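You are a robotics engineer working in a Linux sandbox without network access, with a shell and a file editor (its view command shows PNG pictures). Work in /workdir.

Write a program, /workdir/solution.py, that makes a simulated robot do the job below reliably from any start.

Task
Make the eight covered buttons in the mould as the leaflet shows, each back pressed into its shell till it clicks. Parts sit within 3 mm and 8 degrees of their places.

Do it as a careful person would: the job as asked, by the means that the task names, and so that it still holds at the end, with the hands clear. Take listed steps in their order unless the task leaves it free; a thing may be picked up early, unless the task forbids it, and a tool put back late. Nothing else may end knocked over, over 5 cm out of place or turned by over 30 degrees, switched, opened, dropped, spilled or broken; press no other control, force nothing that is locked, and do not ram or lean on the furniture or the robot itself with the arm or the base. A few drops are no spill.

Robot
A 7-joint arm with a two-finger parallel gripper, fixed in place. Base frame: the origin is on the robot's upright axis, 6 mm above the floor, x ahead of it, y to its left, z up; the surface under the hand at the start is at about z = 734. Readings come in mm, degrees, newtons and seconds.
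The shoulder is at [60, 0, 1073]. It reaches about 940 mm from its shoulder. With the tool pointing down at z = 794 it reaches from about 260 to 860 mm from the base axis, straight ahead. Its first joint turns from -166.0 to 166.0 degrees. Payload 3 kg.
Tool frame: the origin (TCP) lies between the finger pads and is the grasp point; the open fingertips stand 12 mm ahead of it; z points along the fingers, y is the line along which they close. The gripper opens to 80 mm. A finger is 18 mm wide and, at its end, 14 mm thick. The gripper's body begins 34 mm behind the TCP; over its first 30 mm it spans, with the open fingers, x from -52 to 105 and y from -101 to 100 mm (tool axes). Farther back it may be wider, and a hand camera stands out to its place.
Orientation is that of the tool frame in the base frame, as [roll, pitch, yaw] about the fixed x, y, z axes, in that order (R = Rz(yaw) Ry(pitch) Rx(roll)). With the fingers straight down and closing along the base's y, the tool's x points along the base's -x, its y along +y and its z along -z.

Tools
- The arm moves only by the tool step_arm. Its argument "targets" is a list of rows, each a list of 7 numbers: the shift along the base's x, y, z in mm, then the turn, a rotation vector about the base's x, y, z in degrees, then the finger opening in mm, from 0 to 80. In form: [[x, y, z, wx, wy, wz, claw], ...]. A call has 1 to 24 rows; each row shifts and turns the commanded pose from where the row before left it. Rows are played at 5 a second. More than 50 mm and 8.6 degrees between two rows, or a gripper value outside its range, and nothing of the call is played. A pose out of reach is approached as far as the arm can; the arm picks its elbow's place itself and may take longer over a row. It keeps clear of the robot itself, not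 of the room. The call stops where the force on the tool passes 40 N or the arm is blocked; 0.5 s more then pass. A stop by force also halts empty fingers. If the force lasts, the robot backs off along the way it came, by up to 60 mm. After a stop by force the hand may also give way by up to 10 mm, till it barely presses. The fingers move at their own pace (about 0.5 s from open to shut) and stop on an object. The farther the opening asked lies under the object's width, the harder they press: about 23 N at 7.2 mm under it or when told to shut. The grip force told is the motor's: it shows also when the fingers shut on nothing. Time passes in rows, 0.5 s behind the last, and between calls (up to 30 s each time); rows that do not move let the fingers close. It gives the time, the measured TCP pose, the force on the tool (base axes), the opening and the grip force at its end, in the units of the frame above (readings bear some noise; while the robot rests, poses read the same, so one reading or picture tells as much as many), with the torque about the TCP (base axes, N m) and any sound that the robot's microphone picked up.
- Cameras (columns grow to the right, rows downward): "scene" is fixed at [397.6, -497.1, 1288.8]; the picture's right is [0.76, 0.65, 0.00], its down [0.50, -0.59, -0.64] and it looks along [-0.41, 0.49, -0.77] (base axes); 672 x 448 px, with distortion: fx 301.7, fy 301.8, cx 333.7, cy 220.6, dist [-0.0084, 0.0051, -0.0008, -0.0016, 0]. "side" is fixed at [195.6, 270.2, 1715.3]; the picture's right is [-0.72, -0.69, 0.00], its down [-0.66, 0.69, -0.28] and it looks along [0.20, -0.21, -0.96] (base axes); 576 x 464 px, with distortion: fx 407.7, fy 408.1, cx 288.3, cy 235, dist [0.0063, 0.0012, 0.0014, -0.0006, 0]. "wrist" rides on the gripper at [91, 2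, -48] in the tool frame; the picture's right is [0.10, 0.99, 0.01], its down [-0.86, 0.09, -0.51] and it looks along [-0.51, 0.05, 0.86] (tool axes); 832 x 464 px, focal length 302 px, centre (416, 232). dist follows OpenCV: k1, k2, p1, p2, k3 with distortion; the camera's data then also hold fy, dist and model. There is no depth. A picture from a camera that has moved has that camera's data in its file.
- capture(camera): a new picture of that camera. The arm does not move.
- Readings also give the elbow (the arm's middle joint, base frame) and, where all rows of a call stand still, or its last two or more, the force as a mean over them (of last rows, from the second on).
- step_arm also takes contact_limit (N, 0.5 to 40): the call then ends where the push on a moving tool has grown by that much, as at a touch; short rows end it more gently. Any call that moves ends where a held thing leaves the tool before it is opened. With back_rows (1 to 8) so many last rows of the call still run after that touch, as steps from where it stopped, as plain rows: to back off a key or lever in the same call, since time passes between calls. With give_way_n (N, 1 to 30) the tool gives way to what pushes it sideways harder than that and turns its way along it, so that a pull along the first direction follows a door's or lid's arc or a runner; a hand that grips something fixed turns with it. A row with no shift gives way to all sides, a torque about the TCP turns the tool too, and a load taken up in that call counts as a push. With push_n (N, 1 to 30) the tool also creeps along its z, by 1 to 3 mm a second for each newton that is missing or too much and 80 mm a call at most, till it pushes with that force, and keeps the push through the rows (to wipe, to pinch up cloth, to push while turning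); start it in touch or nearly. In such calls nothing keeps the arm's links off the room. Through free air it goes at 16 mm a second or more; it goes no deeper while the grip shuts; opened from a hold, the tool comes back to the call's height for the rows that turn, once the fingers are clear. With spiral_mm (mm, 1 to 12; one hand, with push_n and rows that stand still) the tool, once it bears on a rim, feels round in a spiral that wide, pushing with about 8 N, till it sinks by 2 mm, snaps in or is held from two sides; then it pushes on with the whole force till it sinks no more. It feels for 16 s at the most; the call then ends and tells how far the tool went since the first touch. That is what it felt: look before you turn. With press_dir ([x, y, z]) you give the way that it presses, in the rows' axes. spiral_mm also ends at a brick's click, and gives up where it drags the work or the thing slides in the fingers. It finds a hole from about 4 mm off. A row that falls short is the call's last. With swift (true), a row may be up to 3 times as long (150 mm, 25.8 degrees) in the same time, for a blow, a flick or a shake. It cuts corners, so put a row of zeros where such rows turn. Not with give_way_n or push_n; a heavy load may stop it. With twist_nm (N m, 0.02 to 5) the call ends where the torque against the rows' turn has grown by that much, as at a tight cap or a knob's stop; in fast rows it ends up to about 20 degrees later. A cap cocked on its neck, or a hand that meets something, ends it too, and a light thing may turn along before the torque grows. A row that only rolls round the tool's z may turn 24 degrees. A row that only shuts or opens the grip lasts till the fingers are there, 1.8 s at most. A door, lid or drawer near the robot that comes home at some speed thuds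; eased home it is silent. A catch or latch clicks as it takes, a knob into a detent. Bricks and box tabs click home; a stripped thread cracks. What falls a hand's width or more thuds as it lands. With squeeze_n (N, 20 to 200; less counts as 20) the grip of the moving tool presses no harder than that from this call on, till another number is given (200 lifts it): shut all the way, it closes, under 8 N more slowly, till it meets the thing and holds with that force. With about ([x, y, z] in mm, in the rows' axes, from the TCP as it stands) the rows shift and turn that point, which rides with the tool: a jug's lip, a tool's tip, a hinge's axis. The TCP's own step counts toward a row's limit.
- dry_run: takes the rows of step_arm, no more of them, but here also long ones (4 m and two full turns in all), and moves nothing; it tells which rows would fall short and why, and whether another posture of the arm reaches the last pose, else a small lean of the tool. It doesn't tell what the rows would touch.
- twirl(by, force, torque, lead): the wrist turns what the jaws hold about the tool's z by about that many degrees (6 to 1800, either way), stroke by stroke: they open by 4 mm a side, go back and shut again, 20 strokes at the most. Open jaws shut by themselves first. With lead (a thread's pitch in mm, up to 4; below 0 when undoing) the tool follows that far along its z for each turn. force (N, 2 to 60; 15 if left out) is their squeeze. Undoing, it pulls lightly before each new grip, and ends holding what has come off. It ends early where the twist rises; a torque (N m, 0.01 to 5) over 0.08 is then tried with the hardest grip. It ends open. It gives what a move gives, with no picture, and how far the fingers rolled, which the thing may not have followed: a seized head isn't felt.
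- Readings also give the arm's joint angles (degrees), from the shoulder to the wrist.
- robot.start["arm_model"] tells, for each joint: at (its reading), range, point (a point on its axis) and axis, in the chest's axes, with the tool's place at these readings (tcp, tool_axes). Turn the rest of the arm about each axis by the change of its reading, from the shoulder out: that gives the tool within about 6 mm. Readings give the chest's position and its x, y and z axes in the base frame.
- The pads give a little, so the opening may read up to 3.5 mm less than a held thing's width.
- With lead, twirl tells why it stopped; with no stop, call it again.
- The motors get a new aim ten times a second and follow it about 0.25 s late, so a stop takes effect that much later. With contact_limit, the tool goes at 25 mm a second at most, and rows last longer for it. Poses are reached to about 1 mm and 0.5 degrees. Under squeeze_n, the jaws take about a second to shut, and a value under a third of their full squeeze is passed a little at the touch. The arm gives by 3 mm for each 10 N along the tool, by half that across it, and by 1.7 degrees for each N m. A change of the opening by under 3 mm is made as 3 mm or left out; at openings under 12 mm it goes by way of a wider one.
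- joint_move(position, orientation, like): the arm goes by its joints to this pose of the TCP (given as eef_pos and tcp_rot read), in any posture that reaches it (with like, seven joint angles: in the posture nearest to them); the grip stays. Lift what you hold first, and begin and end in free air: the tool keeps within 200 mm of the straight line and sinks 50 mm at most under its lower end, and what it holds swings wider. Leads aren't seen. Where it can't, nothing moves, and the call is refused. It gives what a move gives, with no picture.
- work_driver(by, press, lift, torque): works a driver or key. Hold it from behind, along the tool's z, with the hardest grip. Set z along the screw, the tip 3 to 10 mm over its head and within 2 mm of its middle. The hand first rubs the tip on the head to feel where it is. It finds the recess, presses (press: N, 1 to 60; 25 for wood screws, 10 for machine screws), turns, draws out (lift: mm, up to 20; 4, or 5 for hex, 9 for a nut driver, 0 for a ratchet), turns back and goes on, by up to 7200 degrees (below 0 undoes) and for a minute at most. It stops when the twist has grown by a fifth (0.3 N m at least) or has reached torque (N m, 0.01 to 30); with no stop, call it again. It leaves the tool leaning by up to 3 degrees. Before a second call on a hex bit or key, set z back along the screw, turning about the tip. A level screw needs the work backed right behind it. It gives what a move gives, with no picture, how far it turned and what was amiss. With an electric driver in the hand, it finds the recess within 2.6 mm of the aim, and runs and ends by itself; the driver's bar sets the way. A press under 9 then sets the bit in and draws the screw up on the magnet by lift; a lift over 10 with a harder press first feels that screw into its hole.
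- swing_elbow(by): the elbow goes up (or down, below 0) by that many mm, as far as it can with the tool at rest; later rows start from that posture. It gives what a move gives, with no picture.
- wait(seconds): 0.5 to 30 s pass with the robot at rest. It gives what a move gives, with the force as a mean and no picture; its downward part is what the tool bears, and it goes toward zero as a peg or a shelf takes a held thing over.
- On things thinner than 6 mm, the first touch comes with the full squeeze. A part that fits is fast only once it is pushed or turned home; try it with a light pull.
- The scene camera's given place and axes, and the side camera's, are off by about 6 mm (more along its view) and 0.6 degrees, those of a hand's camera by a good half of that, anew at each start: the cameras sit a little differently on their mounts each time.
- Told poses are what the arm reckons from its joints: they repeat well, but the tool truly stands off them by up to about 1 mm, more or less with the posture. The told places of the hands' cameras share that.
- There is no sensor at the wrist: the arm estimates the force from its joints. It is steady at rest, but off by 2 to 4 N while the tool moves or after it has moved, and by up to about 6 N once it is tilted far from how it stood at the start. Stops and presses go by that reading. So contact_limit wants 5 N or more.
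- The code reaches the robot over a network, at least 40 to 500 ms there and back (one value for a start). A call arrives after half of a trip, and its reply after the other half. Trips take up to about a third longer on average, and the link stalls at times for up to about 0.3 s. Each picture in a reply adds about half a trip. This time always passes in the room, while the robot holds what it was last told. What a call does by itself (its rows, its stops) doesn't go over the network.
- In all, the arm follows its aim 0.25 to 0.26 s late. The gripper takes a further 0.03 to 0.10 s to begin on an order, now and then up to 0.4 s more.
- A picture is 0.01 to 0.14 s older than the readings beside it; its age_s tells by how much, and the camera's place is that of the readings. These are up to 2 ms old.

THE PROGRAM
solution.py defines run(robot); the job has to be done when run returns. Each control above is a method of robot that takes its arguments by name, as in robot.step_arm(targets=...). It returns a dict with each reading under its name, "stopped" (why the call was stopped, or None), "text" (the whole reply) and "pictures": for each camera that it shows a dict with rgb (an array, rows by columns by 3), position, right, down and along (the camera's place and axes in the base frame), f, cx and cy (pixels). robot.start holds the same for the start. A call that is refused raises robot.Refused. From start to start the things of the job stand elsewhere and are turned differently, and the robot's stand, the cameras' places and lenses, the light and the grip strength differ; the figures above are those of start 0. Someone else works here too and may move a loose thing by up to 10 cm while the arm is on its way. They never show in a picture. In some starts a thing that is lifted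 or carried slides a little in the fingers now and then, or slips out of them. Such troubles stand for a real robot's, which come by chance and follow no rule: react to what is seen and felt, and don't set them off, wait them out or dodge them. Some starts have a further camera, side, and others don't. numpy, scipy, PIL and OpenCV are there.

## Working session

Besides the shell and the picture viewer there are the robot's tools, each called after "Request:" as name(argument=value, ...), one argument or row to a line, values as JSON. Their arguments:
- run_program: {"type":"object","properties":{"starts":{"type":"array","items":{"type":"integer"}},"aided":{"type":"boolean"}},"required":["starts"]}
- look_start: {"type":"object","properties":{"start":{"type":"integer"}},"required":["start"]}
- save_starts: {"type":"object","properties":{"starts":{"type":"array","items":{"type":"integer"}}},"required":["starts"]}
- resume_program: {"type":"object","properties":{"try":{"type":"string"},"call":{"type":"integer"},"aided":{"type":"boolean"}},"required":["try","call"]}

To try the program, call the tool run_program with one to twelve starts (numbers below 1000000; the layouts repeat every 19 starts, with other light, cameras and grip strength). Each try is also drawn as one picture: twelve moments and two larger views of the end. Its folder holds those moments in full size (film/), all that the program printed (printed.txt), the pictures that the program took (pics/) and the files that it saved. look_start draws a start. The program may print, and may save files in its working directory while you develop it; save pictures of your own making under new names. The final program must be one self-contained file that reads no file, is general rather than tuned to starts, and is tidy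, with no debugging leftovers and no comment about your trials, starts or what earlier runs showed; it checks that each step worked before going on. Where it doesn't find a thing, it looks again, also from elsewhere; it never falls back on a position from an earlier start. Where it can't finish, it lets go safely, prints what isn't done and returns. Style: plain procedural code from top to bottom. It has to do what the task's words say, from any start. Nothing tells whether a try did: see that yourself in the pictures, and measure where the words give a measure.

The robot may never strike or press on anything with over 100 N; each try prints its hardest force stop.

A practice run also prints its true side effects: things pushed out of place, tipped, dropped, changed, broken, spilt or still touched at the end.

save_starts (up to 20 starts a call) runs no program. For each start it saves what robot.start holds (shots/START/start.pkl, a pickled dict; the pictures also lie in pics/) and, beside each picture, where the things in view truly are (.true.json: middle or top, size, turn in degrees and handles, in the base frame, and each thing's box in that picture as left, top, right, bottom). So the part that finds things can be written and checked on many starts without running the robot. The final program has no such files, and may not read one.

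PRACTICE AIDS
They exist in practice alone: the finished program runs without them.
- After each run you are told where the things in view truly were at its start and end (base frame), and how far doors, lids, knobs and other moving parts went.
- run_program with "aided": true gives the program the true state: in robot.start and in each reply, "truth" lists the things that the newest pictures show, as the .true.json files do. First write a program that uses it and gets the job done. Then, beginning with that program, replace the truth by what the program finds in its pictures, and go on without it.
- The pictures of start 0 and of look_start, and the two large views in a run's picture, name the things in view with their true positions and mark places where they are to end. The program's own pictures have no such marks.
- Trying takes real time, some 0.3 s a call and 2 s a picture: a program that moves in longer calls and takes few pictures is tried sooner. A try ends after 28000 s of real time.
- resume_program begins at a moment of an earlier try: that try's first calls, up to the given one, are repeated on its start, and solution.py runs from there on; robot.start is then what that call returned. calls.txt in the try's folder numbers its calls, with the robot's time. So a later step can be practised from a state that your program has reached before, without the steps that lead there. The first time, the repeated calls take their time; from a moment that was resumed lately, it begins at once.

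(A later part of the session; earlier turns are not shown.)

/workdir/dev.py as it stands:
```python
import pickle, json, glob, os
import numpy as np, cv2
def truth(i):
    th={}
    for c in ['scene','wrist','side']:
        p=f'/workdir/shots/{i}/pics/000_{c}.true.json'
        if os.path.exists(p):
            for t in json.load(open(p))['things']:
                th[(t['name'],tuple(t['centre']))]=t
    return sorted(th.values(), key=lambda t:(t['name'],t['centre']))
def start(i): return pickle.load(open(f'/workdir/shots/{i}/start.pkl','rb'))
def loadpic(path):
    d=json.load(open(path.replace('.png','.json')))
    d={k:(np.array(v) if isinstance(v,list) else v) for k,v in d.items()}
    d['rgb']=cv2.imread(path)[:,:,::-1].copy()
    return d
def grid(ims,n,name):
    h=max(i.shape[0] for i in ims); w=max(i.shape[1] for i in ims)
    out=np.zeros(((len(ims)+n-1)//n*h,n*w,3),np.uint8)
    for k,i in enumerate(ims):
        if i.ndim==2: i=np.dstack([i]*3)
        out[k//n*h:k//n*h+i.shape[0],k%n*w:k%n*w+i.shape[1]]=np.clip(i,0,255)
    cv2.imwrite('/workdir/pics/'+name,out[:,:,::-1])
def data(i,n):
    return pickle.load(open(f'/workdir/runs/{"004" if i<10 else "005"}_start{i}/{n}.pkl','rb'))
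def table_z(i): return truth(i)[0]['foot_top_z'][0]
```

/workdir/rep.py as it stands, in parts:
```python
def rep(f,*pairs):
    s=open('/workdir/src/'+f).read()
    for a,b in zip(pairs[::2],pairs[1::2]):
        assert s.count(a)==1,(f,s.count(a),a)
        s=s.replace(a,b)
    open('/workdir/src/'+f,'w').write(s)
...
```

```bash
cd /workdir && cat build.sh && wc -l src/* && cat src/a_head.py src/d_arm.py src/g_work.py src/z_run.py src/debug.txt 2>/dev/null; cat debug.txt
```

```text
cd /workdir; cat src/[a-z]_*.py debug.txt > solution.py; python3 -c "import solution"
  136 src/a_head.py
  107 src/b_mould.py
  128 src/c_parts.py
   83 src/d_arm.py
   92 src/e_room.py
   60 src/f_setup.py
  156 src/g_work.py
   17 src/z_run.py
  779 total
"""Covered buttons: eight shells go into the mould, then a back is pressed into each till it clicks."""
import cv2
import numpy as np
from scipy import ndimage as ndi
from scipy.optimize import least_squares
from scipy.spatial.transform import Rotation as Rot

# The kit's proportions in mm; its scale is measured. The mould's u axis runs across it, away from
# the robot, and its v axis along it.
SIZES = ('large', 'medium', 'small')
COUNT = (3, 3, 2)
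RADIUS = dict(shell=np.array([19.0, 16.0, 13.0]), back=np.array([17.0, 14.0, 11.0]))
HEIGHT = dict(shell=11.0, back=14.5)
PITCH, MOULD_HEIGHT, WELL_DEPTH = 58.0, 20.0, 6.0
WELL_UV = np.array([(u, v) for u in (-.5, .5) for v in (-1.5, -.5, .5, 1.5)]) * PITCH

TIP = 12.0            # the fingertips stand this far ahead of the TCP
HOVER = 68.0          # the TCP's height over the table between places
ROUGH_TOP = 760.0     # rough height of the work, only for aiming the first pictures
UP = np.array([0.0, 0.0, 1.0])

ARM = {}              # commanded pose and last reading
WORLD = {}            # what has been measured: camera correction, mould, parts, obstacles


class GiveUp(Exception):
    pass


# ---------------------------------------------------------------- geometry

def wrap(angle, period=360.0):
    return (angle + period / 2) % period - period / 2


def bearing(p):
    return np.degrees(np.arctan2(p[1], p[0]))


def heading(deg):
    a = np.radians(deg)
    return np.stack([np.cos(a), np.sin(a), 0 * a], -1)


def turned(yaw):
    return Rot.from_euler('z', yaw, degrees=True).as_matrix()


def tool_axes(yaw, pitch=0.0):
    """Fingers down, the camera looking along yaw; pitch leans the wrist away from the camera."""
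    return Rot.from_euler('yz', [pitch, yaw], degrees=True).as_matrix() @ np.diag([-1.0, 1.0, -1.0])


def lattice(xs, ys, zs=(0.0,)):
    return np.stack(np.meshgrid(xs, ys, zs, indexing='ij'), -1).reshape(-1, 3).astype(float)


def apart(p, q):
    return np.linalg.norm((np.asarray(p) - q)[..., :2], axis=-1)


def from_mould(u, v, h=0.0):
    """Base-frame point at (u, v) from the mould's middle and h above the table."""
    return WORLD['foot'] + WORLD['axes'] @ [u, v, h]


def to_mould(points):
    return (points - WORLD['foot']) @ WORLD['axes']


def set_mould(top, yaw, scale):
    WORLD.update(foot=top - UP * MOULD_HEIGHT * scale, yaw=yaw, axes=turned(yaw), scale=scale)


def off_mould(points, half=(PITCH, 2 * PITCH)):
    """Level distance from the mould's outline, below zero inside it."""
    d = abs(to_mould(points)[..., :2]) - WORLD['scale'] * np.array(half)
    return np.linalg.norm(np.maximum(d, 0), axis=-1) + np.minimum(d.max(-1), 0)


def off_mould_and_tabs(points):
    return np.minimum(off_mould(points), off_mould(points, (11, 2 * PITCH + 15)))


def behind_mould(view, points, margin=1.0):
    ray = view['pos'] - points
    rise = WORLD['foot'][2] + MOULD_HEIGHT * WORLD['scale'] - points[..., 2:]
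    return (rise[..., 0] > 4) & (off_mould(points + ray * rise / ray[..., 2:]) < margin)


def well_floor(well):
    return from_mould(*WORLD['scale'] * np.r_[WELL_UV[well], MOULD_HEIGHT - WELL_DEPTH])


# ---------------------------------------------------------------- pictures

def make_view(picture, reading):
    u, _, vt = np.linalg.svd(np.array([picture['right'], picture['down'], picture['along']], float).T)
    view = dict(rgb=picture['rgb'].astype(np.float32), f=picture['f'], pos=np.array(picture['position'], float),
                R=u @ vt, c=np.array([picture['cx'], picture['cy']]) - .5)
    view['told'] = view['pos'], view['R']
    view = corrected(view, WORLD['camera'])
    view['clear'] = np.zeros(view['rgb'].shape[:2], np.float32)
    view['clear'][3:-3, 3:-3] = 1
    axes = Rot.from_euler('xyz', reading['tcp_rot'], degrees=True).as_matrix()
    half = reading['opening'] / 2
    finger = np.r_[lattice((-9, 9), (half - 1, half + 17), [TIP - 1]), lattice((-14, 14), (half - 1, half + 31), (-18, -34))]
    for piece in (finger, finger * [1, -1, 1], lattice((-30, 30), (-100, 100), (-32, -45))):
        corners = project(view, reading['eef_pos'] + piece @ axes.T)
        cv2.fillConvexPoly(view['clear'], cv2.convexHull(corners.astype(np.int32)), 0)
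    soft = cv2.GaussianBlur(np.log(view['rgb'] + 60), (0, 0), .8)
    gy, gx = np.gradient(soft, axis=(0, 1))
    view['slope'] = np.sqrt((gx * gx + gy * gy).mean(2))
    peak = cv2.dilate(view['slope'], np.ones((5, 5))) + .012
    view['edges'] = np.dstack([(gx * gx - gy * gy).mean(2) / peak ** 2, 2 * (gx * gy).mean(2) / peak ** 2, view['clear']])
    return view


def corrected(view, camera):
    pos, axes = view['told']
    return dict(view, pos=pos + axes @ camera[:3], R=axes @ Rot.from_rotvec(camera[3:6], degrees=True).as_matrix())


def project(view, points):
    q = (points - view['pos']) @ view['R']
    return np.clip(q[..., :2] / np.maximum(q[..., 2:], 1e-3) * view['f'] + view['c'], -1e4, 1e4)


def sample(view, points, layer='rgb'):
    """Values of a picture layer at a 2-D array of base-frame points."""
    return cv2.remap(view[layer], project(view, points).astype(np.float32), None, cv2.INTER_LINEAR)


def level_grid(centre, half, step):
    span = np.arange(-half, half + step / 2, step)
    return centre + lattice(span, span).reshape(len(span), len(span), 3)


# ---------------------------------------------------------------- the arm

def take_reading(reading, share=1.0):
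    """Draws the pose that is kept as the commanded one toward the measured one; a stop or a jolt resets the robot's."""
    slip = Rot.from_euler('xyz', reading['tcp_rot'], degrees=True) * Rot.from_matrix(ARM['axes'].T)
    ARM.update(reading=reading, at=ARM['at'] + share * (reading['eef_pos'] - ARM['at']),
               axes=Rot.from_rotvec(share * slip.as_rotvec()).as_matrix() @ ARM['axes'])


def wrist_yaw(at, yaw):
    """The yaw, unwound so that it lies in the wrist's range at that place."""
    return bearing(at) + 45 + wrap(yaw - bearing(at) - 45)


def hand_pose():
    """The commanded pose as [x, y, z, yaw, pitch]."""
    return np.r_[ARM['at'], bearing(ARM['axes'][:, 1]) - 90, np.degrees(np.arcsin(ARM['axes'][2, 0]))]


def poses_along(corners, step, turn):
    """Poses on the straight legs between these, at most step mm and turn degrees apart."""
    corners = [np.r_[pose[:3], wrist_yaw(pose, pose[3]), pose[4]] for pose in corners]
    poses = []
    for a, b in zip(corners, corners[1:]):
        count = int(np.ceil(max(1, np.linalg.norm(b[:3] - a[:3]) / step - .05, np.linalg.norm(b[3:] - a[3:]) / turn)))
        poses += list(np.linspace(a, b, count + 1)[1:])
    return poses


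def rows_through(corners, step, turn):
    """Rows that lead from the commanded pose through these poses, and where they end."""
    at, axes, rows = ARM['at'], ARM['axes'], []
    for pose in poses_along([hand_pose(), *corners], step, turn):
        shift = np.round(pose[:3] - at, 1)
        twist = np.round(Rot.from_matrix(tool_axes(*pose[3:]) @ axes.T).as_rotvec(degrees=True), 1)
        rows.append([*shift.tolist(), *twist.tolist(), ARM['claw']])
        at, axes = at + shift, Rot.from_rotvec(twist, degrees=True).as_matrix() @ axes
    return rows, at, axes


def move(robot, to=None, yaw=None, pitch=None, claw=None, step=40.0, rest=0, **options):
    """A straight move of the TCP in rows of at most step mm; what isn't given stays as it is."""
    now = hand_pose()
    pose = np.r_[now[:3] if to is None else to, now[3] if yaw is None else yaw, now[4] if pitch is None else pitch]
    if claw is not None:
        ARM['claw'] = round(float(claw), 1)
    rows, ARM['at'], ARM['axes'] = rows_through([pose], step, 8.0)
    rows += [[0.0] * 6 + [ARM['claw']]] * rest
    for first in range(0, len(rows), 24):
        ARM['reading'] = reading = robot.step_arm(targets=rows[first:first + 24], **options)
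        log('   move', np.round(pose, 1), ARM['claw'], 'e', np.round(reading['eef_pos'] - pose[:3], 1) if first + 24 >= len(rows) else '', reading['wrist_force'], reading['opening'], {k: v for k, v in reading.items() if k not in ('stopped', 'text', 'time', 'eef_pos', 'tcp_rot', 'wrist_force', 'ft_torque', 'opening', 'finger_force', 'joint angles', 'elbow', "joints allow a turn about the tool's z of", 'chest position', 'chest axes', 'truth', 'pictures', 'mean force')} or '', 'STOP ' + reading['stopped'] if reading['stopped'] else '')
        if reading['stopped']:
            take_reading(reading)
            return reading
    if 'foot' not in WORLD or pose[2] > WORLD['foot'][2] + HOVER - 5:
        take_reading(reading, 1.0 if np.linalg.norm(reading['eef_pos'] - ARM['at']) > 2.2 else .25)
    return reading


def in_reach(robot, corners):
    return 'would fall short' not in robot.dry_run(targets=rows_through(corners, 200.0, 60.0)[0][:24])['text']


def at_height(place, z):
    return np.r_[place[:2], z]


def press_down(robot, lowest, force):
    """Creeps down till the hand pushes with that force, a click is heard or lowest is reached."""
    free = move(robot, rest=2)['wrist_force'][2]
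    while True:
        reading = move(robot, at_height(ARM['at'], max(ARM['at'][2] - 2, lowest)), step=1.0, rest=2)
        push, clicked = reading['wrist_force'][2] - free, any(word in str(reading.get('heard')) for word in ('snap', 'click'))
        if clicked or push > force or reading['stopped'] or ARM['at'][2] < lowest + .2:
            return dict(z=reading['eef_pos'][2], push=push, clicked=clicked)


def look(robot):
    reply = robot.capture(camera='wrist')
    keep(reply)
    return make_view(reply['pictures']['wrist'], ARM['reading'])


# ---------------------------------------------------------------- the work

def name_of(part):
    return f"{SIZES[part['size']]} {part['kind']}"


def forget(place, reach=14.0):
    WORLD['parts'] = [part for part in WORLD['parts'] if apart(part['at'], place) > reach]


def note(parts):
    for part in parts:
        forget(part['at'])
        WORLD['parts'].append(part)


def holding(part):
    return ARM['reading']['opening'] > ARM['claw'] + (3.0 if part['kind'] == 'shell' else 1.2)


def approach(robot, part):
    """Hovers over the part and looks till place and grasp agree. Returns both, or None if it has gone."""
    views = []
    for _ in range(4):
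        grasp = plan_grasp(robot, part)
        if not grasp:
            break
        hover = hovering(grasp['pose'], *grasp['pose'][3:])
        if views and apart(hover[:3], ARM['at']) < 6 and abs(wrap(hover[3:] - hand_pose()[3:])).max() < 21:
            return part, grasp
        travel(robot, hover, grasp['width'])
        views.append(look(robot))
        near = find_parts(views[-1:], part['at'], 75)
        log('near', [(name_of(p), p['at'], p['yaw'], round(p['score'], 2), round(p['second'], 2), p['dbg']) for p in near])
        same = [other for other in near if name_of(other) == name_of(part) and apart(other['at'], part['at']) < 14]
        note([other for other in near if all(apart(other['at'], known['at']) > 14 for known in WORLD['parts'])] + same)
        if not same:
            forget(part['at'])
            note([other for other in near if apart(other['at'], part['at']) < 14])
            return None
        part = same[0]
    forget(part['at'])
    return None


def pick(robot, part, grasp):
    """Grips and lifts the part; False if the fingers did not get it."""
    at = grasp['pose'][:3]
    move(robot, at + 18 * UP, *grasp['pose'][3:], grasp['width'], step=16.0)
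    if not move(robot, at, step=3.0, rest=1, contact_limit=9)['stopped']:
        move(robot, claw=2 * WORLD['scale'] * RADIUS['shell'][part['size']] - 11 if part['kind'] == 'shell' else 0)
        part['hang'] = ARM['axes'].T @ (part['at'] - ARM['reading']['eef_pos']) * [1, 0, 1]
        if holding(part):
            forget(part['at'])
            rise(robot)
            return holding(part)
        move(robot, claw=grasp['width'])
    rise(robot)
    return False


def sits_as_gripped(view, part):
    """Whether the held part shows where it was gripped, and so has not slid in the fingers."""
    expected = ARM['reading']['eef_pos'] + ARM['axes'] @ part['hang']
    shifts = lattice(np.arange(-12, 12, .25), np.arange(-1.5, 1.6, .5))
    score = match([view], dict(part, at=expected), expected + shifts @ ARM['axes'].T)
    log('in hand', name_of(part), shifts[score.argmax()], score.max().round(2), score[abs(shifts[:, 0]) < 1.8].max().round(2), 'hang', part['hang'])
    return score[abs(shifts[:, 0]) < 1.8].max() > max(.35, .9 * score.max())


def set_aside(robot, part, width):
    """Stands the held part on a roomy spot of the table, where it can be gripped afresh."""
    spots = WORLD['foot'] + lattice(np.arange(-200, 101, 10), np.arange(-260, 261, 10)) @ WORLD['axes'].T
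    free = [off_mould_and_tabs(spots), room_at(spots) - 85, 220 - abs(apart(spots, 0 * UP) - 530)]
    free = np.min(free + [apart(spots, other['at']) - 20 for other in WORLD['parts']], axis=0)
    now = hand_pose()
    for spot in spots[np.argsort(apart(spots, now[:3]) / 100 - np.minimum(free, 50))[:60:4]]:
        hover = hovering(spot, now[3] + bearing(spot) - bearing(now), now[4])
        down = at_height(spot, spot[2] - (ARM['axes'] @ part['hang'])[2])
        if in_reach(robot, route(hover) + [np.r_[down, hover[3:]]]):
            break
    if travel(robot, hover) and holding(part):
        move(robot, down + 10 * UP, step=15.0)
        press_down(robot, down[2], 4)
        note([dict(part, at=at_height(spot + ARM['axes'] @ part['hang'], spot[2]), yaw=hover[3])])
        move(robot, claw=width)
        rise(robot)


def bring(robot, kind, size, place, yaw):
    """Fetches a part and holds it level over place. Returns it with the TCP's offset to its foot, or None."""
    wanted = [part for part in WORLD['parts'] if (part['kind'], part['size']) == (kind, size)]
    if not wanted:
        take_stock(survey(robot))
        rise(robot)
        return None
    found = approach(robot, max(wanted, key=lambda part: part['score']))
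    if not found or not pick(robot, *found):
        return None
    part, grasp = found
    if grasp['direct'] and (kind == 'shell' or ARM['reading']['opening'] < 4.8):
        if travel(robot, hovering(place, yaw)) and holding(part) and sits_as_gripped(look(robot), part):
            return part, ARM['axes'] @ part['hang']
    if holding(part):
        set_aside(robot, part, grasp['width'])
    else:
        log('LOST')
        look(robot)
    return None


def seen_in_well(views, kind, well):
    """Whether the pictures show a shell, or a back with its shank along the mould, at home in this well."""
    home = well_floor(well) + (kind == 'back') * 7 * WORLD['scale'] * UP
    fit = settle(views, dict(kind=kind, size=WORLD['well_sizes'][well], at=home), 6.0)
    skew = wrap(shank_yaw(views, fit) - WORLD['yaw'] - 90, 180) if kind == 'back' else 0
    like = looks_like(views, fit)
    log('in well', kind, well, fit['at'] - home, round(fit['score'], 2), skew, like, fit.get('dbg'))
    return apart(fit['at'], home) < 1.6 and fit['score'] > .4 and abs(skew) < 8 and like


def seat_shell(robot, well):
    home = well_floor(well)
    held = bring(robot, 'shell', WORLD['well_sizes'][well], home, WORLD['yaw'] + 45)
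    if not held:
        return False
    part, hang = held
    lowest = at_height(home - hang, home[2] + WELL_DEPTH * WORLD['scale'] + TIP + 1)
    move(robot, lowest + 6 * UP, step=10.0)
    move(robot, lowest, step=1.0, rest=1)
    move(robot, claw=2 * WORLD['scale'] * RADIUS['shell'][part['size']] + 6)
    rise(robot)
    seen_in_well([look(robot)], 'shell', well)
    return True


def seat_back(robot, well):
    home = well_floor(well) + 7 * WORLD['scale'] * UP
    held = bring(robot, 'back', WORLD['well_sizes'][well], home, WORLD['yaw'] + 90)
    if not held:
        return False
    part, hang = held
    move(robot, home - hang + 6 * UP, step=8.0)
    press = press_down(robot, (home - hang)[2] - 14, 27)
    log('press', press, (home - hang)[2])
    move(robot, at_height(ARM['at'], press['z']), step=3.0)
    if not press['clicked']:
        rise(robot)
        set_aside(robot, part, 14)
        return False
    move(robot, claw=14)
    rise(robot)
    seen_in_well([look(robot)], 'back', well)
    return True


def run(robot):
    ARM.update(at=np.zeros(3), axes=np.eye(3), claw=80.0)
    take_reading(robot.start)
    WORLD.update(camera=np.zeros(6))
    views = measure_mould(robot, [find_mould(robot)] + survey(robot))
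    take_stock(views[1:7])
    rise(robot)
    for kind, seat in (('shell', seat_shell), ('back', seat_back)):
        for well in np.argsort(WORLD['well_sizes'], kind='stable'):
            log('=====', kind, well)
            if not any(seat(robot, well) for _ in range(6)):
                print('failed', kind, well)
                return
    move(robot, from_mould(20, 0, 130), WORLD['yaw'], 0, 80)
    look(robot)


import pickle
KEPT = [0]
def log(*a):
    with open('log.txt', 'a') as f:
        print(round(ARM['reading']['time']), *a, file=f)
def keep(reply):
    KEPT[0] += 1
    pic = reply['pictures']['wrist']
    pickle.dump(dict(pic=dict(pic, rgb=cv2.imencode('.png', pic['rgb'])[1]), reading={k: v for k, v in ARM['reading'].items() if k not in ('pictures', 'truth')}, truth=reply.get('truth'),
                     world={k: v for k, v in WORLD.items() if k != 'room'}), open(f'v{KEPT[0]}.pkl', 'wb'))
    log('   picture', KEPT[0])
np.set_printoptions(precision=2, suppress=True, linewidth=200, legacy='1.25')
```

```bash
cd /workdir && cat src/b_mould.py src/c_parts.py
```

```text
# ---------------------------------------------------------------- the mould

def spot_mould(view):
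    """Finds the two rows of four dark wells in one picture, or returns None."""
    ahead = view['pos'] + 250 * heading(bearing(view['R'][:, 2]))
    grid = level_grid(np.r_[ahead[:2], ROUGH_TOP], 520, 1.5)
    grey = sample(view, grid).mean(2)
    ratio = grey / (cv2.morphologyEx(grey, cv2.MORPH_CLOSE, np.ones((35, 35))) + 1)
    spots, radii = [], []
    for level in (.62, .74, .84):
        for contour in cv2.findContours((ratio < level).astype(np.uint8), cv2.RETR_LIST, cv2.CHAIN_APPROX_NONE)[0]:
            area = cv2.contourArea(contour)
            (col, row), r = cv2.minEnclosingCircle(contour)
            if 6 < r < 20 and area > .72 * np.pi * r * r and ratio[int(row), int(col)] < level:
                spot = complex(*(grid[0, 0, :2] + 1.5 * np.array([row, col])))
                if all(abs(spot - other) > 10 for other in spots):
                    spots.append(spot)
                    radii.append(1.5 * np.sqrt(area / np.pi))
    spots, radii, wells = np.array(spots), np.array(radii), WELL_UV @ [1, 1j]
    guesses = [first + (wells - wells[k]) * (second - first) / (1j * PITCH)
               for first in spots for second in spots[abs(abs(spots - first) / PITCH - 1) < .3] for k in (0, 2, 5)]
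    fits = []
    for guess in guesses:
        gap = abs(guess[:, None] - spots)
        hit, found = gap.min(1) < 8, spots[gap.argmin(1)]
        if hit.sum() >= 6 and hit.reshape(2, 4).any(0).all():
            turn, middle = np.linalg.lstsq(np.c_[wells, np.ones(8)][hit], found[hit], rcond=None)[0]
            miss = abs(middle + wells * turn - found)[hit].mean()
            if miss < 2 and (turn / middle).real > 0:
                fits.append(dict(score=hit.sum() - miss, top=np.array([middle.real, middle.imag, ROUGH_TOP]), hit=hit,
                                 scale=abs(turn), yaw=np.degrees(np.angle(turn)), radii=radii[gap.argmin(1)] / abs(turn),
                                 pixels=project(view, np.c_[found.real, found.imag, np.full(8, ROUGH_TOP)])))
    return max(fits, key=lambda fit: fit['score'], default=None)


def mould_edges():
    """Points on the outline and the wells of the mould's top, their normals, and which are outline."""
    rows = [(side * PITCH, v, 0, side, 0, 0, 1) for side in (-1, 1) for v in np.linspace(-110, 110, 80)]
    rows += [(u, side * 2 * PITCH, 0, 0, side, 0, 1) for side in (-1, 1) for u in np.linspace(-54, 54, 50) if abs(u) > 20]
    for (u, v), size in zip(WELL_UV, WORLD['well_sizes']):
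        rows += [(*([u, v, -1.7] + (RADIUS['shell'][size] + .4) * d), *-d, 0) for d in heading(np.arange(0, 360, 7.5))]
    rows = np.array(rows)
    return rows[:, :3], rows[:, 3:6], rows[:, 6] > 0


def find_steps(view, pixels, normals, reach):
    """The strongest bright-to-dark step along each normal, and where one was found."""
    grey = (view['rgb'].mean(2) + view['rgb'][..., 2]) / 2
    along = np.arange(-reach - 1, reach + 1.01, .25)
    lines = pixels[:, None] + along[:, None] * normals[:, None]
    across = (normals[:, ::-1] * [1, -1])[:, None]
    profile = sum(ndi.map_coordinates(grey, (lines + k * across).transpose(2, 0, 1)[::-1], order=1) for k in (-1, 0, 1)) / 3
    fall = -4 * ndi.gaussian_filter1d(profile, 2.4, axis=1, order=1)
    k = fall[:, 4:-4].argmax(1) + 4
    a, b, c = (fall[np.arange(len(k)), k + j] for j in (-1, 0, 1))
    shift = along[k] + .25 * np.clip(.5 * (a - c) / np.minimum(a - 2 * b + c, -1e-6), -1, 1)
    clear = ndi.map_coordinates(view['clear'], lines.transpose(2, 0, 1)[::-1], order=0).all(1)
    return pixels + shift[:, None] * normals, clear & (b > 3) & (k > 4) & (k < len(along) - 5)


def calibrate(views, touched=None):
    """Fits the hand camera's seat and the mould's pose and scale to several pictures together."""
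    spots = [view['mould'] for view in views if view['mould']]
    if len(spots) < 2:
        raise GiveUp('the mould is not seen well enough')
    radii = np.ma.median(np.ma.array([spot['radii'] for spot in spots], mask=[~spot['hit'] for spot in spots]), axis=0)
    WORLD['well_sizes'] = np.repeat(range(3), COUNT)[np.argsort(np.argsort(-radii.filled(radii.mean())))]
    points, normals, outer = mould_edges()

    def placed(x, local):
        return x[6:9] + x[10] * local @ Rot.from_euler('xyz', x[[11, 12, 9]], degrees=True).as_matrix().T

    def priors(x):
        return np.r_[x[:3] / 4, x[3:6] / .5, x[11:13] / .1, x[13] / .3, 0 if touched is None else (x[8] - touched) * 300]

    def well_misses(x):
        wells = placed(x, np.c_[WELL_UV, np.full(8, -1.5)])
        return np.concatenate([(project(corrected(view, x), wells) - view['mould']['pixels'])[view['mould']['hit']].ravel()
                               for view in views if view['mould']] + [priors(x)])

    def edge_misses(x, seen):
        at = placed(x, points)
        return np.concatenate([((project(corrected(view, x), at[ok]) - steps) * across).sum(1) + x[13]
                               for view, ok, steps, across in seen] + [priors(x)])

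    x = np.r_[np.zeros(6), spots[0]['top'], spots[0]['yaw'], spots[0]['scale'], 0, 0, 0]
    x = least_squares(well_misses, x, loss='soft_l1', x_scale='jac').x
    for reach in (4, 2):
        seen = []
        at, out = placed(x, points), normals @ turned(x[9]).T
        for view in (corrected(view, x) for view in views):
            pixels, ray = project(view, at), at - view['pos']
            across = (project(view, at + .1 * np.cross(UP, out)) - pixels)[:, ::-1] * [-1, 1]
            across /= np.linalg.norm(across, axis=1, keepdims=True) + 1e-9
            steps, ok = find_steps(view, pixels, across, reach)
            slant = (ray * out).sum(1) / -ray[:, 2]
            ok &= (slant > .02) & (outer | (slant < .9))
            seen.append((view, ok, steps[ok], across[ok]))
        fit = least_squares(edge_misses, x, args=(seen,), loss='soft_l1', f_scale=.5, x_scale='jac')
        x = fit.x
    log('calibration', np.round(x, 2), len(fit.fun), np.median(abs(fit.fun)).round(2))
    if len(fit.fun) < 200 or np.median(abs(fit.fun)) > .8:
        raise GiveUp('the pictures of the mould do not agree')
    WORLD['camera'] = x[:6]
    set_mould(x[6:9], x[9], x[10])


# ---------------------------------------------------------------- the parts

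def edge_support(view, points, tangents):
    """How clearly the picture shows an edge along each tangent (0 to 1), and whether the point is in sight."""
    field = sample(view, points, 'edges')
    run = (project(view, points + .1 * tangents) - project(view, points)) @ [1, 1j]
    across = (1j * run / (abs(run) + 1e-9)) ** 2
    seen = (field[..., 2] > .99) & ~behind_mould(view, points)
    return np.sqrt(np.maximum(field[..., 0] * across.real + field[..., 1] * across.imag, 0)) * seen, seen


def round_edges(view, part):
    """The arcs that an upright part shows to this camera: points from its foot, and tangents."""
    radius, ray = RADIUS[part['kind']][part['size']], view['pos'] - part['at']
    if part['kind'] == 'shell':
        arcs = [(radius / 2 + .15, 6.0, 0, 360, 12), (radius - 1.7, 1.5, -70, 71, 10),
                (radius - .3, 10.1, 105, 256, 12.5), (radius - 1.8, 10.7, 90, 271, 12)]
    elif apart(ray, 0) > 1.15 * ray[2]:
        arcs = [(radius - .2, 3.2, 0, 360, 7.5), (radius - .4, .2, -75, 76, 7.5)]
    else:
        arcs = [(radius, 3.1, 0, 360, 7.5)]
    rows = np.array([(r, h, bearing(ray) + a) for r, h, first, last, step in arcs for a in np.arange(first, last, step)])
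    return WORLD['scale'] * (rows[:, :1] * heading(rows[:, 2]) + rows[:, 1:2] * UP), heading(rows[:, 2] + 90)


def match(views, part, places):
    """How well the pictures show the part at each of these places (0 to 1)."""
    total, count = 0, 0
    for view in views:
        points, tangents = round_edges(view, part)
        support, seen = edge_support(view, places[:, None] + points, tangents)
        total, count = total + support.mean(1), count + seen.mean(1)
    return total / np.maximum(count, .45)


def settle(views, part, reach=3.0):
    """The part moved, by up to reach, to where it fits the pictures best."""
    for half, step in ((reach, .75), (.6, .15)):
        places = level_grid(part['at'], half, step).reshape(-1, 3)
        score = match(views, part, places)
        part = dict(part, at=places[score.argmax()], score=score.max())
    return part


def shank_yaw(views, part):
    """The direction of a back's shank, a plate with round corners and a hole."""
    yaws = np.arange(0, 180, 2.0)
    profile = [(s * 6, h, 90 - s * 90) for s in (-1, 1) for h in np.arange(3.5, 11.6)]
    profile += [(x, 14.5, 90) for x in np.arange(-3, 3.1)] + [(x, 2.9, -90) for x in np.arange(-5.5, 6)]
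    profile += [(3 * np.sign(90 - a) + 3 * heading(a)[0], 11.5 + 3 * heading(a)[1], a) for a in (22, 45, 68, 112, 135, 158)]
    rim = len(profile)
    profile += [(2 * heading(a)[0], 9.3 + 2 * heading(a)[1], a) for a in range(0, 360, 45)]
    x, h, angle = np.array(profile).T[..., None]
    along, across = heading(yaws)[:, None], heading(yaws + 90)[:, None]
    out = np.cos(np.radians(angle)) * along + np.sin(np.radians(angle)) * UP
    total = 0
    for view in views:
        ray = view['pos'] - part['at']
        distance = np.linalg.norm(ray)
        front, end = across * np.sign(across @ ray)[..., None], along * np.sign(along @ ray)[..., None]
        lines = [(x * along + h * UP + 2 * front, np.cross(out, across), True),
                 (x * along + h * UP - 2 * front, np.cross(out, across), (out @ ray > 0) & (np.arange(len(x)) < rim)),
                 (6 * end + 2.9 * UP + np.arange(-1.5, 2)[:, None] * across, across, True)]
        for points, tangents, shown in lines:
            support, seen = edge_support(view, part['at'] + WORLD['scale'] * points, tangents)
            length = np.linalg.norm(np.cross(tangents, ray), axis=-1) / distance
            total = total + ((support - .3 * seen) * shown * length).sum(1) / distance
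    return yaws[total.argmax()]


def looks_like(views, part):
    """A shell has a pale middle in a coloured or dark ring, a back is bare metal, and a part on the table has table round it."""
    radius = RADIUS[part['kind']][part['size']]
    height = 6 if part['kind'] == 'shell' else 3
    circle = heading(np.arange(0, 360, 15.0))
    points = part['at'] + WORLD['scale'] * np.array([.3 * radius * circle + height * UP, .72 * radius * circle + height * UP,
                                                     (radius + 9) * circle + height * UP])
    colours = np.concatenate([sample(view, points) for view in views], axis=1) + 1
    seen = np.concatenate([edge_support(view, points, circle)[1] for view in views], axis=1)
    if not seen[:2].any(1).all():
        return False
    middle, ring = (np.median(colours[k][seen[k]], axis=0) / WORLD['white'] for k in (0, 1))
    to_table, to_white = (np.log(colours[2][seen[2]] / WORLD[name]).std(1) for name in ('table', 'white'))
    part['dbg'] = np.round([middle.min() / ring.min(), ring.min() / ring.max(), ring.min(), (to_table < to_white).mean()], 2)
    if off_mould(part['at']) > 40 and (to_table < to_white).mean() < .4:
        return False
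    if part['kind'] == 'shell':
        return middle.min() > 1.6 * ring.min()
    return middle.min() < 1.3 * ring.min() and ring.min() > max(.8 * ring.max(), .3)


def ring_map(view, grid, step):
    """For each cell, how well a circle of any part's size is seen round it, and how much of that is in sight."""
    field = sample(view, grid, 'edges')
    gx, gy = np.gradient(cv2.GaussianBlur(np.log(sample(view, grid) + 60), (0, 0), .8), axis=(0, 1))
    peak = (cv2.dilate(np.sqrt((gx * gx + gy * gy).mean(2)), np.ones((3, 3))) + .012) ** 2
    seen = (field[..., 2] > .99).astype(np.float32)
    twice_cos, twice_sin = (gx * gx - gy * gy).mean(2) / peak * seen, 2 * (gx * gy).mean(2) / peak * seen
    offset = level_grid(np.zeros(3), 22 * step, step) @ [1, 1j, 0]
    best = 0
    for radius in WORLD['scale'] * np.r_[RADIUS['shell'] / 2, RADIUS['back']]:
        ring = np.maximum(1 - abs(abs(offset) - radius) / step, 0)
        ring = ring / ring.sum() * np.exp(2j * np.angle(offset))
        best = np.maximum(best, cv2.filter2D(twice_cos, -1, ring.real) + cv2.filter2D(twice_sin, -1, ring.imag))
    return best * seen, seen


def find_parts(views, centre, half):
    """All upright shells and backs that stand at the height of centre, within half of it."""
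    grid = level_grid(centre + 4.2 * UP, half, 1.0)
    total, count = np.sum([ring_map(view, grid, 1.0) for view in views], axis=0)
    rings = total / np.maximum(count, min(len(views), 2))
    peaks = (rings > .1) & (rings == cv2.dilate(rings, np.ones((15, 15))))
    parts = []
    for place in grid[peaks][np.argsort(-rings[peaks])[:50]] - 4.2 * UP:
        if centre[2] < WORLD['foot'][2] + 10 and off_mould_and_tabs(place) < 4:
            continue
        fits = [settle(views, dict(kind=kind, size=size, at=place), 2.25) for kind in RADIUS for size in range(3)]
        fits = [fit for fit in fits if fit['score'] > .36 and looks_like(views, fit)]
        if fits:
            parts.append(max(fits, key=lambda fit: fit['score']))
            parts[-1]['second'] = sorted([0] + [fit['score'] for fit in fits])[-2]
            parts[-1]['ring'] = rings[tuple(np.round((place - grid[0, 0])[:2]).astype(int))]
    parts.sort(key=lambda part: -part['score'])
    parts = [part for k, part in enumerate(parts) if all(apart(part['at'], other['at']) > 18 for other in parts[:k])]
    return [dict(part, yaw=shank_yaw(views, part) if part['kind'] == 'back' else 0.0) for part in parts]
```

```bash
cd /workdir && cat src/e_room.py src/f_setup.py; cat lib.py rep.py show.py
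```

```text
# ---------------------------------------------------------------- room for the hand

MAP_HALF, MAP_STEP = 620.0, 2.0
BODY = np.r_[lattice((-36, 36), np.linspace(-103, 103, 11), (-34, -110)), lattice([0], (-103, 103), (-34, -110)),
             lattice((-52, 60, 80, 100, 122), (-30, 0, 30), (-34, -70))]


def map_room(views):
    """Maps the distance to whatever is neither bare table, mould nor part; all of that is taken to be tall."""
    grid = level_grid(WORLD['foot'], MAP_HALF, MAP_STEP)
    busy, seen = np.zeros(grid.shape[:2], bool), np.zeros(grid.shape[:2], bool)
    for view in views:
        clear = (sample(view, grid, 'clear') > .99) & (apart(grid, view['pos']) < 480)
        clear = ndi.binary_erosion(clear, iterations=3)
        busy |= clear & (sample(view, grid, 'slope') > .035) & ~behind_mould(view, grid, 8)
        seen |= clear
    busy &= off_mould_and_tabs(grid) > 20
    for part in WORLD['parts']:
        busy &= apart(grid, part['at']) > RADIUS[part['kind']][part['size']] + 24
    filled = ndi.distance_transform_edt(ndi.distance_transform_edt(seen & ~busy) < 26 / MAP_STEP) > 25 / MAP_STEP
    solid = ndi.distance_transform_edt(ndi.distance_transform_edt(filled) < 11 / MAP_STEP) < 11 / MAP_STEP
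    WORLD['room'] = MAP_STEP * (ndi.distance_transform_edt(~solid) - ndi.distance_transform_edt(solid))


def room_at(points):
    cells = ((points - WORLD['foot'])[..., :2] + MAP_HALF) / MAP_STEP
    return ndi.map_coordinates(WORLD['room'], np.moveaxis(cells, -1, 0), order=1, mode='nearest')


def body_at(pose):
    return pose[:3] + BODY @ tool_axes(*pose[3:]).T


def hovering(place, yaw, pitch=0.0):
    return np.r_[place[:2], WORLD['foot'][2] + HOVER, yaw, pitch]


def route(goal):
    """The poses on the way to goal: straight if there is room, else turning the hand in front of the mould."""
    start = hand_pose()
    room = [room_at(body_at(pose)).min() for pose in [start] + poses_along([start, goal], 15.0, 8.0)]
    if min(room) >= min(20, room[0], room[-1]) - 1:
        return [goal]
    hub = from_mould(-40, 0)
    return [hovering(hub, start[3]), hovering(hub, goal[3]), goal]


def travel(robot, goal, claw=None):
    """Goes to goal; False if the arm was stopped on the way."""
    return not any(move(robot, pose[:3], *pose[3:], claw)['stopped'] for pose in route(goal))


def rise(robot):
    return move(robot, at_height(ARM['at'], WORLD['foot'][2] + HOVER), step=20.0)


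def plan_grasp(robot, part):
    """The reachable grasp with most room. It is direct if the part can go into the mould as it is then held."""
    shell, radius = part['kind'] == 'shell', WORLD['scale'] * RADIUS[part['kind']][part['size']]
    others = [other for other in WORLD['parts'] if 10 < apart(other['at'], part['at']) < 90]
    grasps = []
    for skew, pitch, shift in lattice(np.arange(0, 360, 5), (0, -10, 12, 22, 32), (0, -3, 3)):
        yaw, off_flats = part['yaw'] + skew, 0 if shell else abs(wrap(skew, 180))
        twist = abs(wrap(yaw - bearing(part['at']) - 45))
        direct = pitch == 0 and shift == 0 and off_flats <= 15
        width = 2 * radius + 8 if shell else 12 + min(off_flats / 4, 9)
        depth = TIP * np.cos(np.radians(pitch)) + 9 * abs(np.sin(np.radians(pitch)))
        lift = 4.8 if not shell else 4.5 if pitch == 0 else 2.5
        pose = np.r_[part['at'] + shift * heading(yaw) + (depth + lift) * UP, yaw, pitch]
        fingers = pose[:3] + lattice((-9.5, 0, 9.5), np.linspace(-1, 1, 15) * (width / 2 + 17)) @ turned(yaw).T
        gaps = [apart(fingers, other['at']).min() - WORLD['scale'] * RADIUS[other['kind']][other['size']] for other in others]
        gap = min(gaps + [20, off_mould_and_tabs(fingers).min() if to_mould(part['at'])[2] < 10 else 20])
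        body = body_at(pose)
        room = room_at(body).min()
        if twist > 152 or (to_mould(body)[:, 2] < np.where(off_mould(body) < 10, 44, 18)).any():
            continue
        cost = 10 * max(4 - gap, 0) ** 2 + .3 * max(10 - gap, 0) + .1 * max(12 - room, 0) ** 2 + .05 * max(40 - room, 0)
        cost += .03 * off_flats ** 2 if direct else 25 + 10 * np.sin(np.radians(2 * off_flats))
        cost += .5 * abs(pitch) + 3 * abs(shift) + .02 * twist + 6 * (off_mould(part['at'] - (radius + 15) * heading(yaw)) < 0)
        grasps.append(dict(pose=pose, width=width, direct=direct, cost=cost, gap=gap, room=room))
    grasps.sort(key=lambda grasp: grasp['cost'])
    while grasps:
        pose = grasps[0]['pose']
        beyond = pose + np.r_[8 * heading(bearing(pose)), 0, 0]
        if in_reach(robot, route(hovering(pose, *pose[3:])) + [pose, beyond]):
            log('plan', {k: np.round(v, 1) if k != 'direct' else v for k, v in grasps[0].items()})
            return grasps[0]
        log('   unreachable', pose)
        grasps = [grasp for grasp in grasps if grasp['pose'][4] != pose[4] or abs(wrap(grasp['pose'][3] - pose[3])) > 16]
    return None


# ---------------------------------------------------------------- getting to know the table

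def find_mould(robot):
    """Swings over the table, high up, till the hand camera shows the mould."""
    glimpse = spot_mould(make_view(robot.start['pictures']['wrist'], robot.start))
    azimuths = ([bearing(glimpse['top'])] if glimpse else []) + [15, -30, 55, -10, 35, -55, 80]
    for radius in (400, 500):
        for azimuth in azimuths:
            now = bearing(ARM['at'])
            for way in np.linspace(now, azimuth, int(abs(azimuth - now) / 40) + 2):
                move(robot, at_height(radius * heading(way), ROUGH_TOP + 320), way, 0, 80)
            view = look(robot)
            spot = spot_mould(view)
            if spot:
                set_mould(spot['top'], spot['yaw'], spot['scale'])
                return view
    raise GiveUp('the mould was not found')


def survey(robot, shift=0.0):
    """Six overlapping pictures of the work place from above."""
    move(robot, from_mould(-40, 0, 215), WORLD['yaw'], 8, 80)
    views = []
    for u, v, pitch in ((20, 0, 8), (20, 230, 8), (-100, 230, 20), (-100, 0, 20), (-100, -230, 20), (20, -230, 8)):
        move(robot, from_mould(u + shift, v + shift, 215), WORLD['yaw'], pitch)
        views.append(look(robot))
    move(robot, from_mould(-40, 0, 215), WORLD['yaw'], 0)
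    return views


def measure_mould(robot, views):
    """Looks at the mould from four sides and touches its top; returns all views, corrected."""
    for view in views:
        view['mould'] = spot_mould(view)
    calibrate(views)
    for side in (-80, 0, 90, 170):
        move(robot, from_mould(0, 0, 85) + 15 * heading(WORLD['yaw'] + side), WORLD['yaw'] + side)
        views.append(look(robot))
        views[-1]['mould'] = spot_mould(views[-1])
    calibrate(views)
    contact = from_mould(0, 0, MOULD_HEIGHT * WORLD['scale'] + TIP)
    move(robot, contact + 40 * UP, WORLD['yaw'] + 45, claw=0)
    move(robot, contact + 6 * UP, step=12)
    touch = press_down(robot, contact[2] - 8, 4.5)
    move(robot, contact + 40 * UP)
    log('touch', touch, touch['z'] - contact[2])
    calibrate(views, touch['z'] - TIP if touch['push'] > 4.5 else None)
    return [corrected(view, WORLD['camera']) for view in views]


def take_stock(views):
    """Lists the loose parts and maps the room round them."""
    for name, patch in (('white', level_grid(from_mould(0, 0, MOULD_HEIGHT), 6, 1.0)), ('table', level_grid(from_mould(-140, 0), 70, 5.0))):
        WORLD[name] = np.median(np.concatenate([sample(view, patch)[sample(view, patch, 'clear') > .99] for view in views]), axis=0)
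    WORLD['parts'] = find_parts(views, WORLD['foot'], 460)
    for part in WORLD['parts']:
        log('stock', part['kind'], part['size'], part['at'], to_mould(part['at']).round(), part['yaw'], round(part['score'], 2), part['dbg'])
    map_room(views)
import glob as _g
from dev import *
def log(*a,**k):
    if VERB: print(*a)
VERB=True
for _f in sorted(_g.glob('/workdir/src/[a-y]_*.py')): exec(compile(open(_f).read(),_f,'exec'))
np.set_printoptions(precision=2,suppress=True,linewidth=200)
def rundir(st): return sorted(_g.glob(f'/workdir/runs/*_start{st}'))[-1]
def rec(st,k): return pickle.load(open(f'{rundir(st)}/v{k}.pkl','rb'))
def nrec(st): return len(_g.glob(f'{rundir(st)}/v*.pkl'))
def V(st,k):
    d=rec(st,k); v=make_view(dict(d['pic'],rgb=cv2.imdecode(d['pic']['rgb'],1)),d['reading']); v['reading']=d['reading']; v['truth']=d['truth']; return v
def cal_from_log(st):
    import re
    l=[l for l in open(rundir(st)+'/log.txt') if 'touch' in l][0]
    return float(re.search(r"'z': ([\d.]+)",l).group(1))-12
def events(st,word):
    k=0; out=[]
    for l in open(rundir(st)+'/log.txt'):
        if ' picture ' in l: k=int(l.split()[-1])
        elif word in l: out.append((k,l.strip()))
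    return out
def LV(st,k):
    WORLD.clear(); WORLD.update(rec(st,k)['world']); return V(st,k)
def crop(v,c,pts=(),k=4,w=400,h=360):
    u=project(v,c); M=np.array([[k,0,w/2-k*u[0]],[0,k,h/2-k*u[1]]])
    im=cv2.warpAffine(v['rgb']*(.75+.25*v['clear'][...,None]),M,(w,h),flags=cv2.INTER_CUBIC); im=np.clip(im,0,255)**.8*255**.2
    for P,col in pts:
        for p in project(v,P): cv2.circle(im,tuple(np.round(M@np.r_[p,1]).astype(int)),1,col,-1)
    return im
def Rt(v): return Rot.from_euler('xyz',v['reading']['tcp_rot'],degrees=True).as_matrix()
def rep(f,*pairs):
    s=open('/workdir/src/'+f).read()
    for a,b in zip(pairs[::2],pairs[1::2]):
        assert s.count(a)==1,(f,s.count(a),a)
        s=s.replace(a,b)
    open('/workdir/src/'+f,'w').write(s)
def repdef(f,name,new):
    import re
    s=open('/workdir/src/'+f).read()
    i=s.index('def '+name+'('); m=re.search(r'\n\n\n',s[i:]); j=i+m.start()+1 if m else len(s)
    new=new.strip('\n')
    s=s[:i]+new+'\n'+s[j:] if new else s[:i-2]+s[j:]
    open('/workdir/src/'+f,'w').write(s)
import sys
from lib import *
ims=[]
for a in sys.argv[1:]:
    st,ks=a.split(':')
    for k in ks.split(','):
        im=cv2.imdecode(rec(int(st),int(k) if int(k)>0 else nrec(int(st))+int(k))['pic']['rgb'],1)
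        cv2.putText(im,f'{st}:{k}',(5,20),0,.7,(255,0,0),2); ims.append(im)
grid(ims,2,'t.png')
```

```bash
cd /workdir && python3 - <<'E'
from rep import *
rep('g_work.py',"""    return score[abs(shifts[:, 0]) < 1.8].max() > max(.35, .9 * score.max())""",
"""    near = (shifts[:, 0] > (-3.3 if part['kind'] == 'shell' else -2.3)) & (shifts[:, 0] < 1.8)
    return score[near].max() > max(.35, .9 * score.max())""")
E
sh build.sh; ls runs | tail -3; ls start0/pics
```

```text
010_start106
010_start107
010_start108
000_scene.json
000_scene.png
000_side.json
000_side.png
000_wrist.json
000_wrist.png
```

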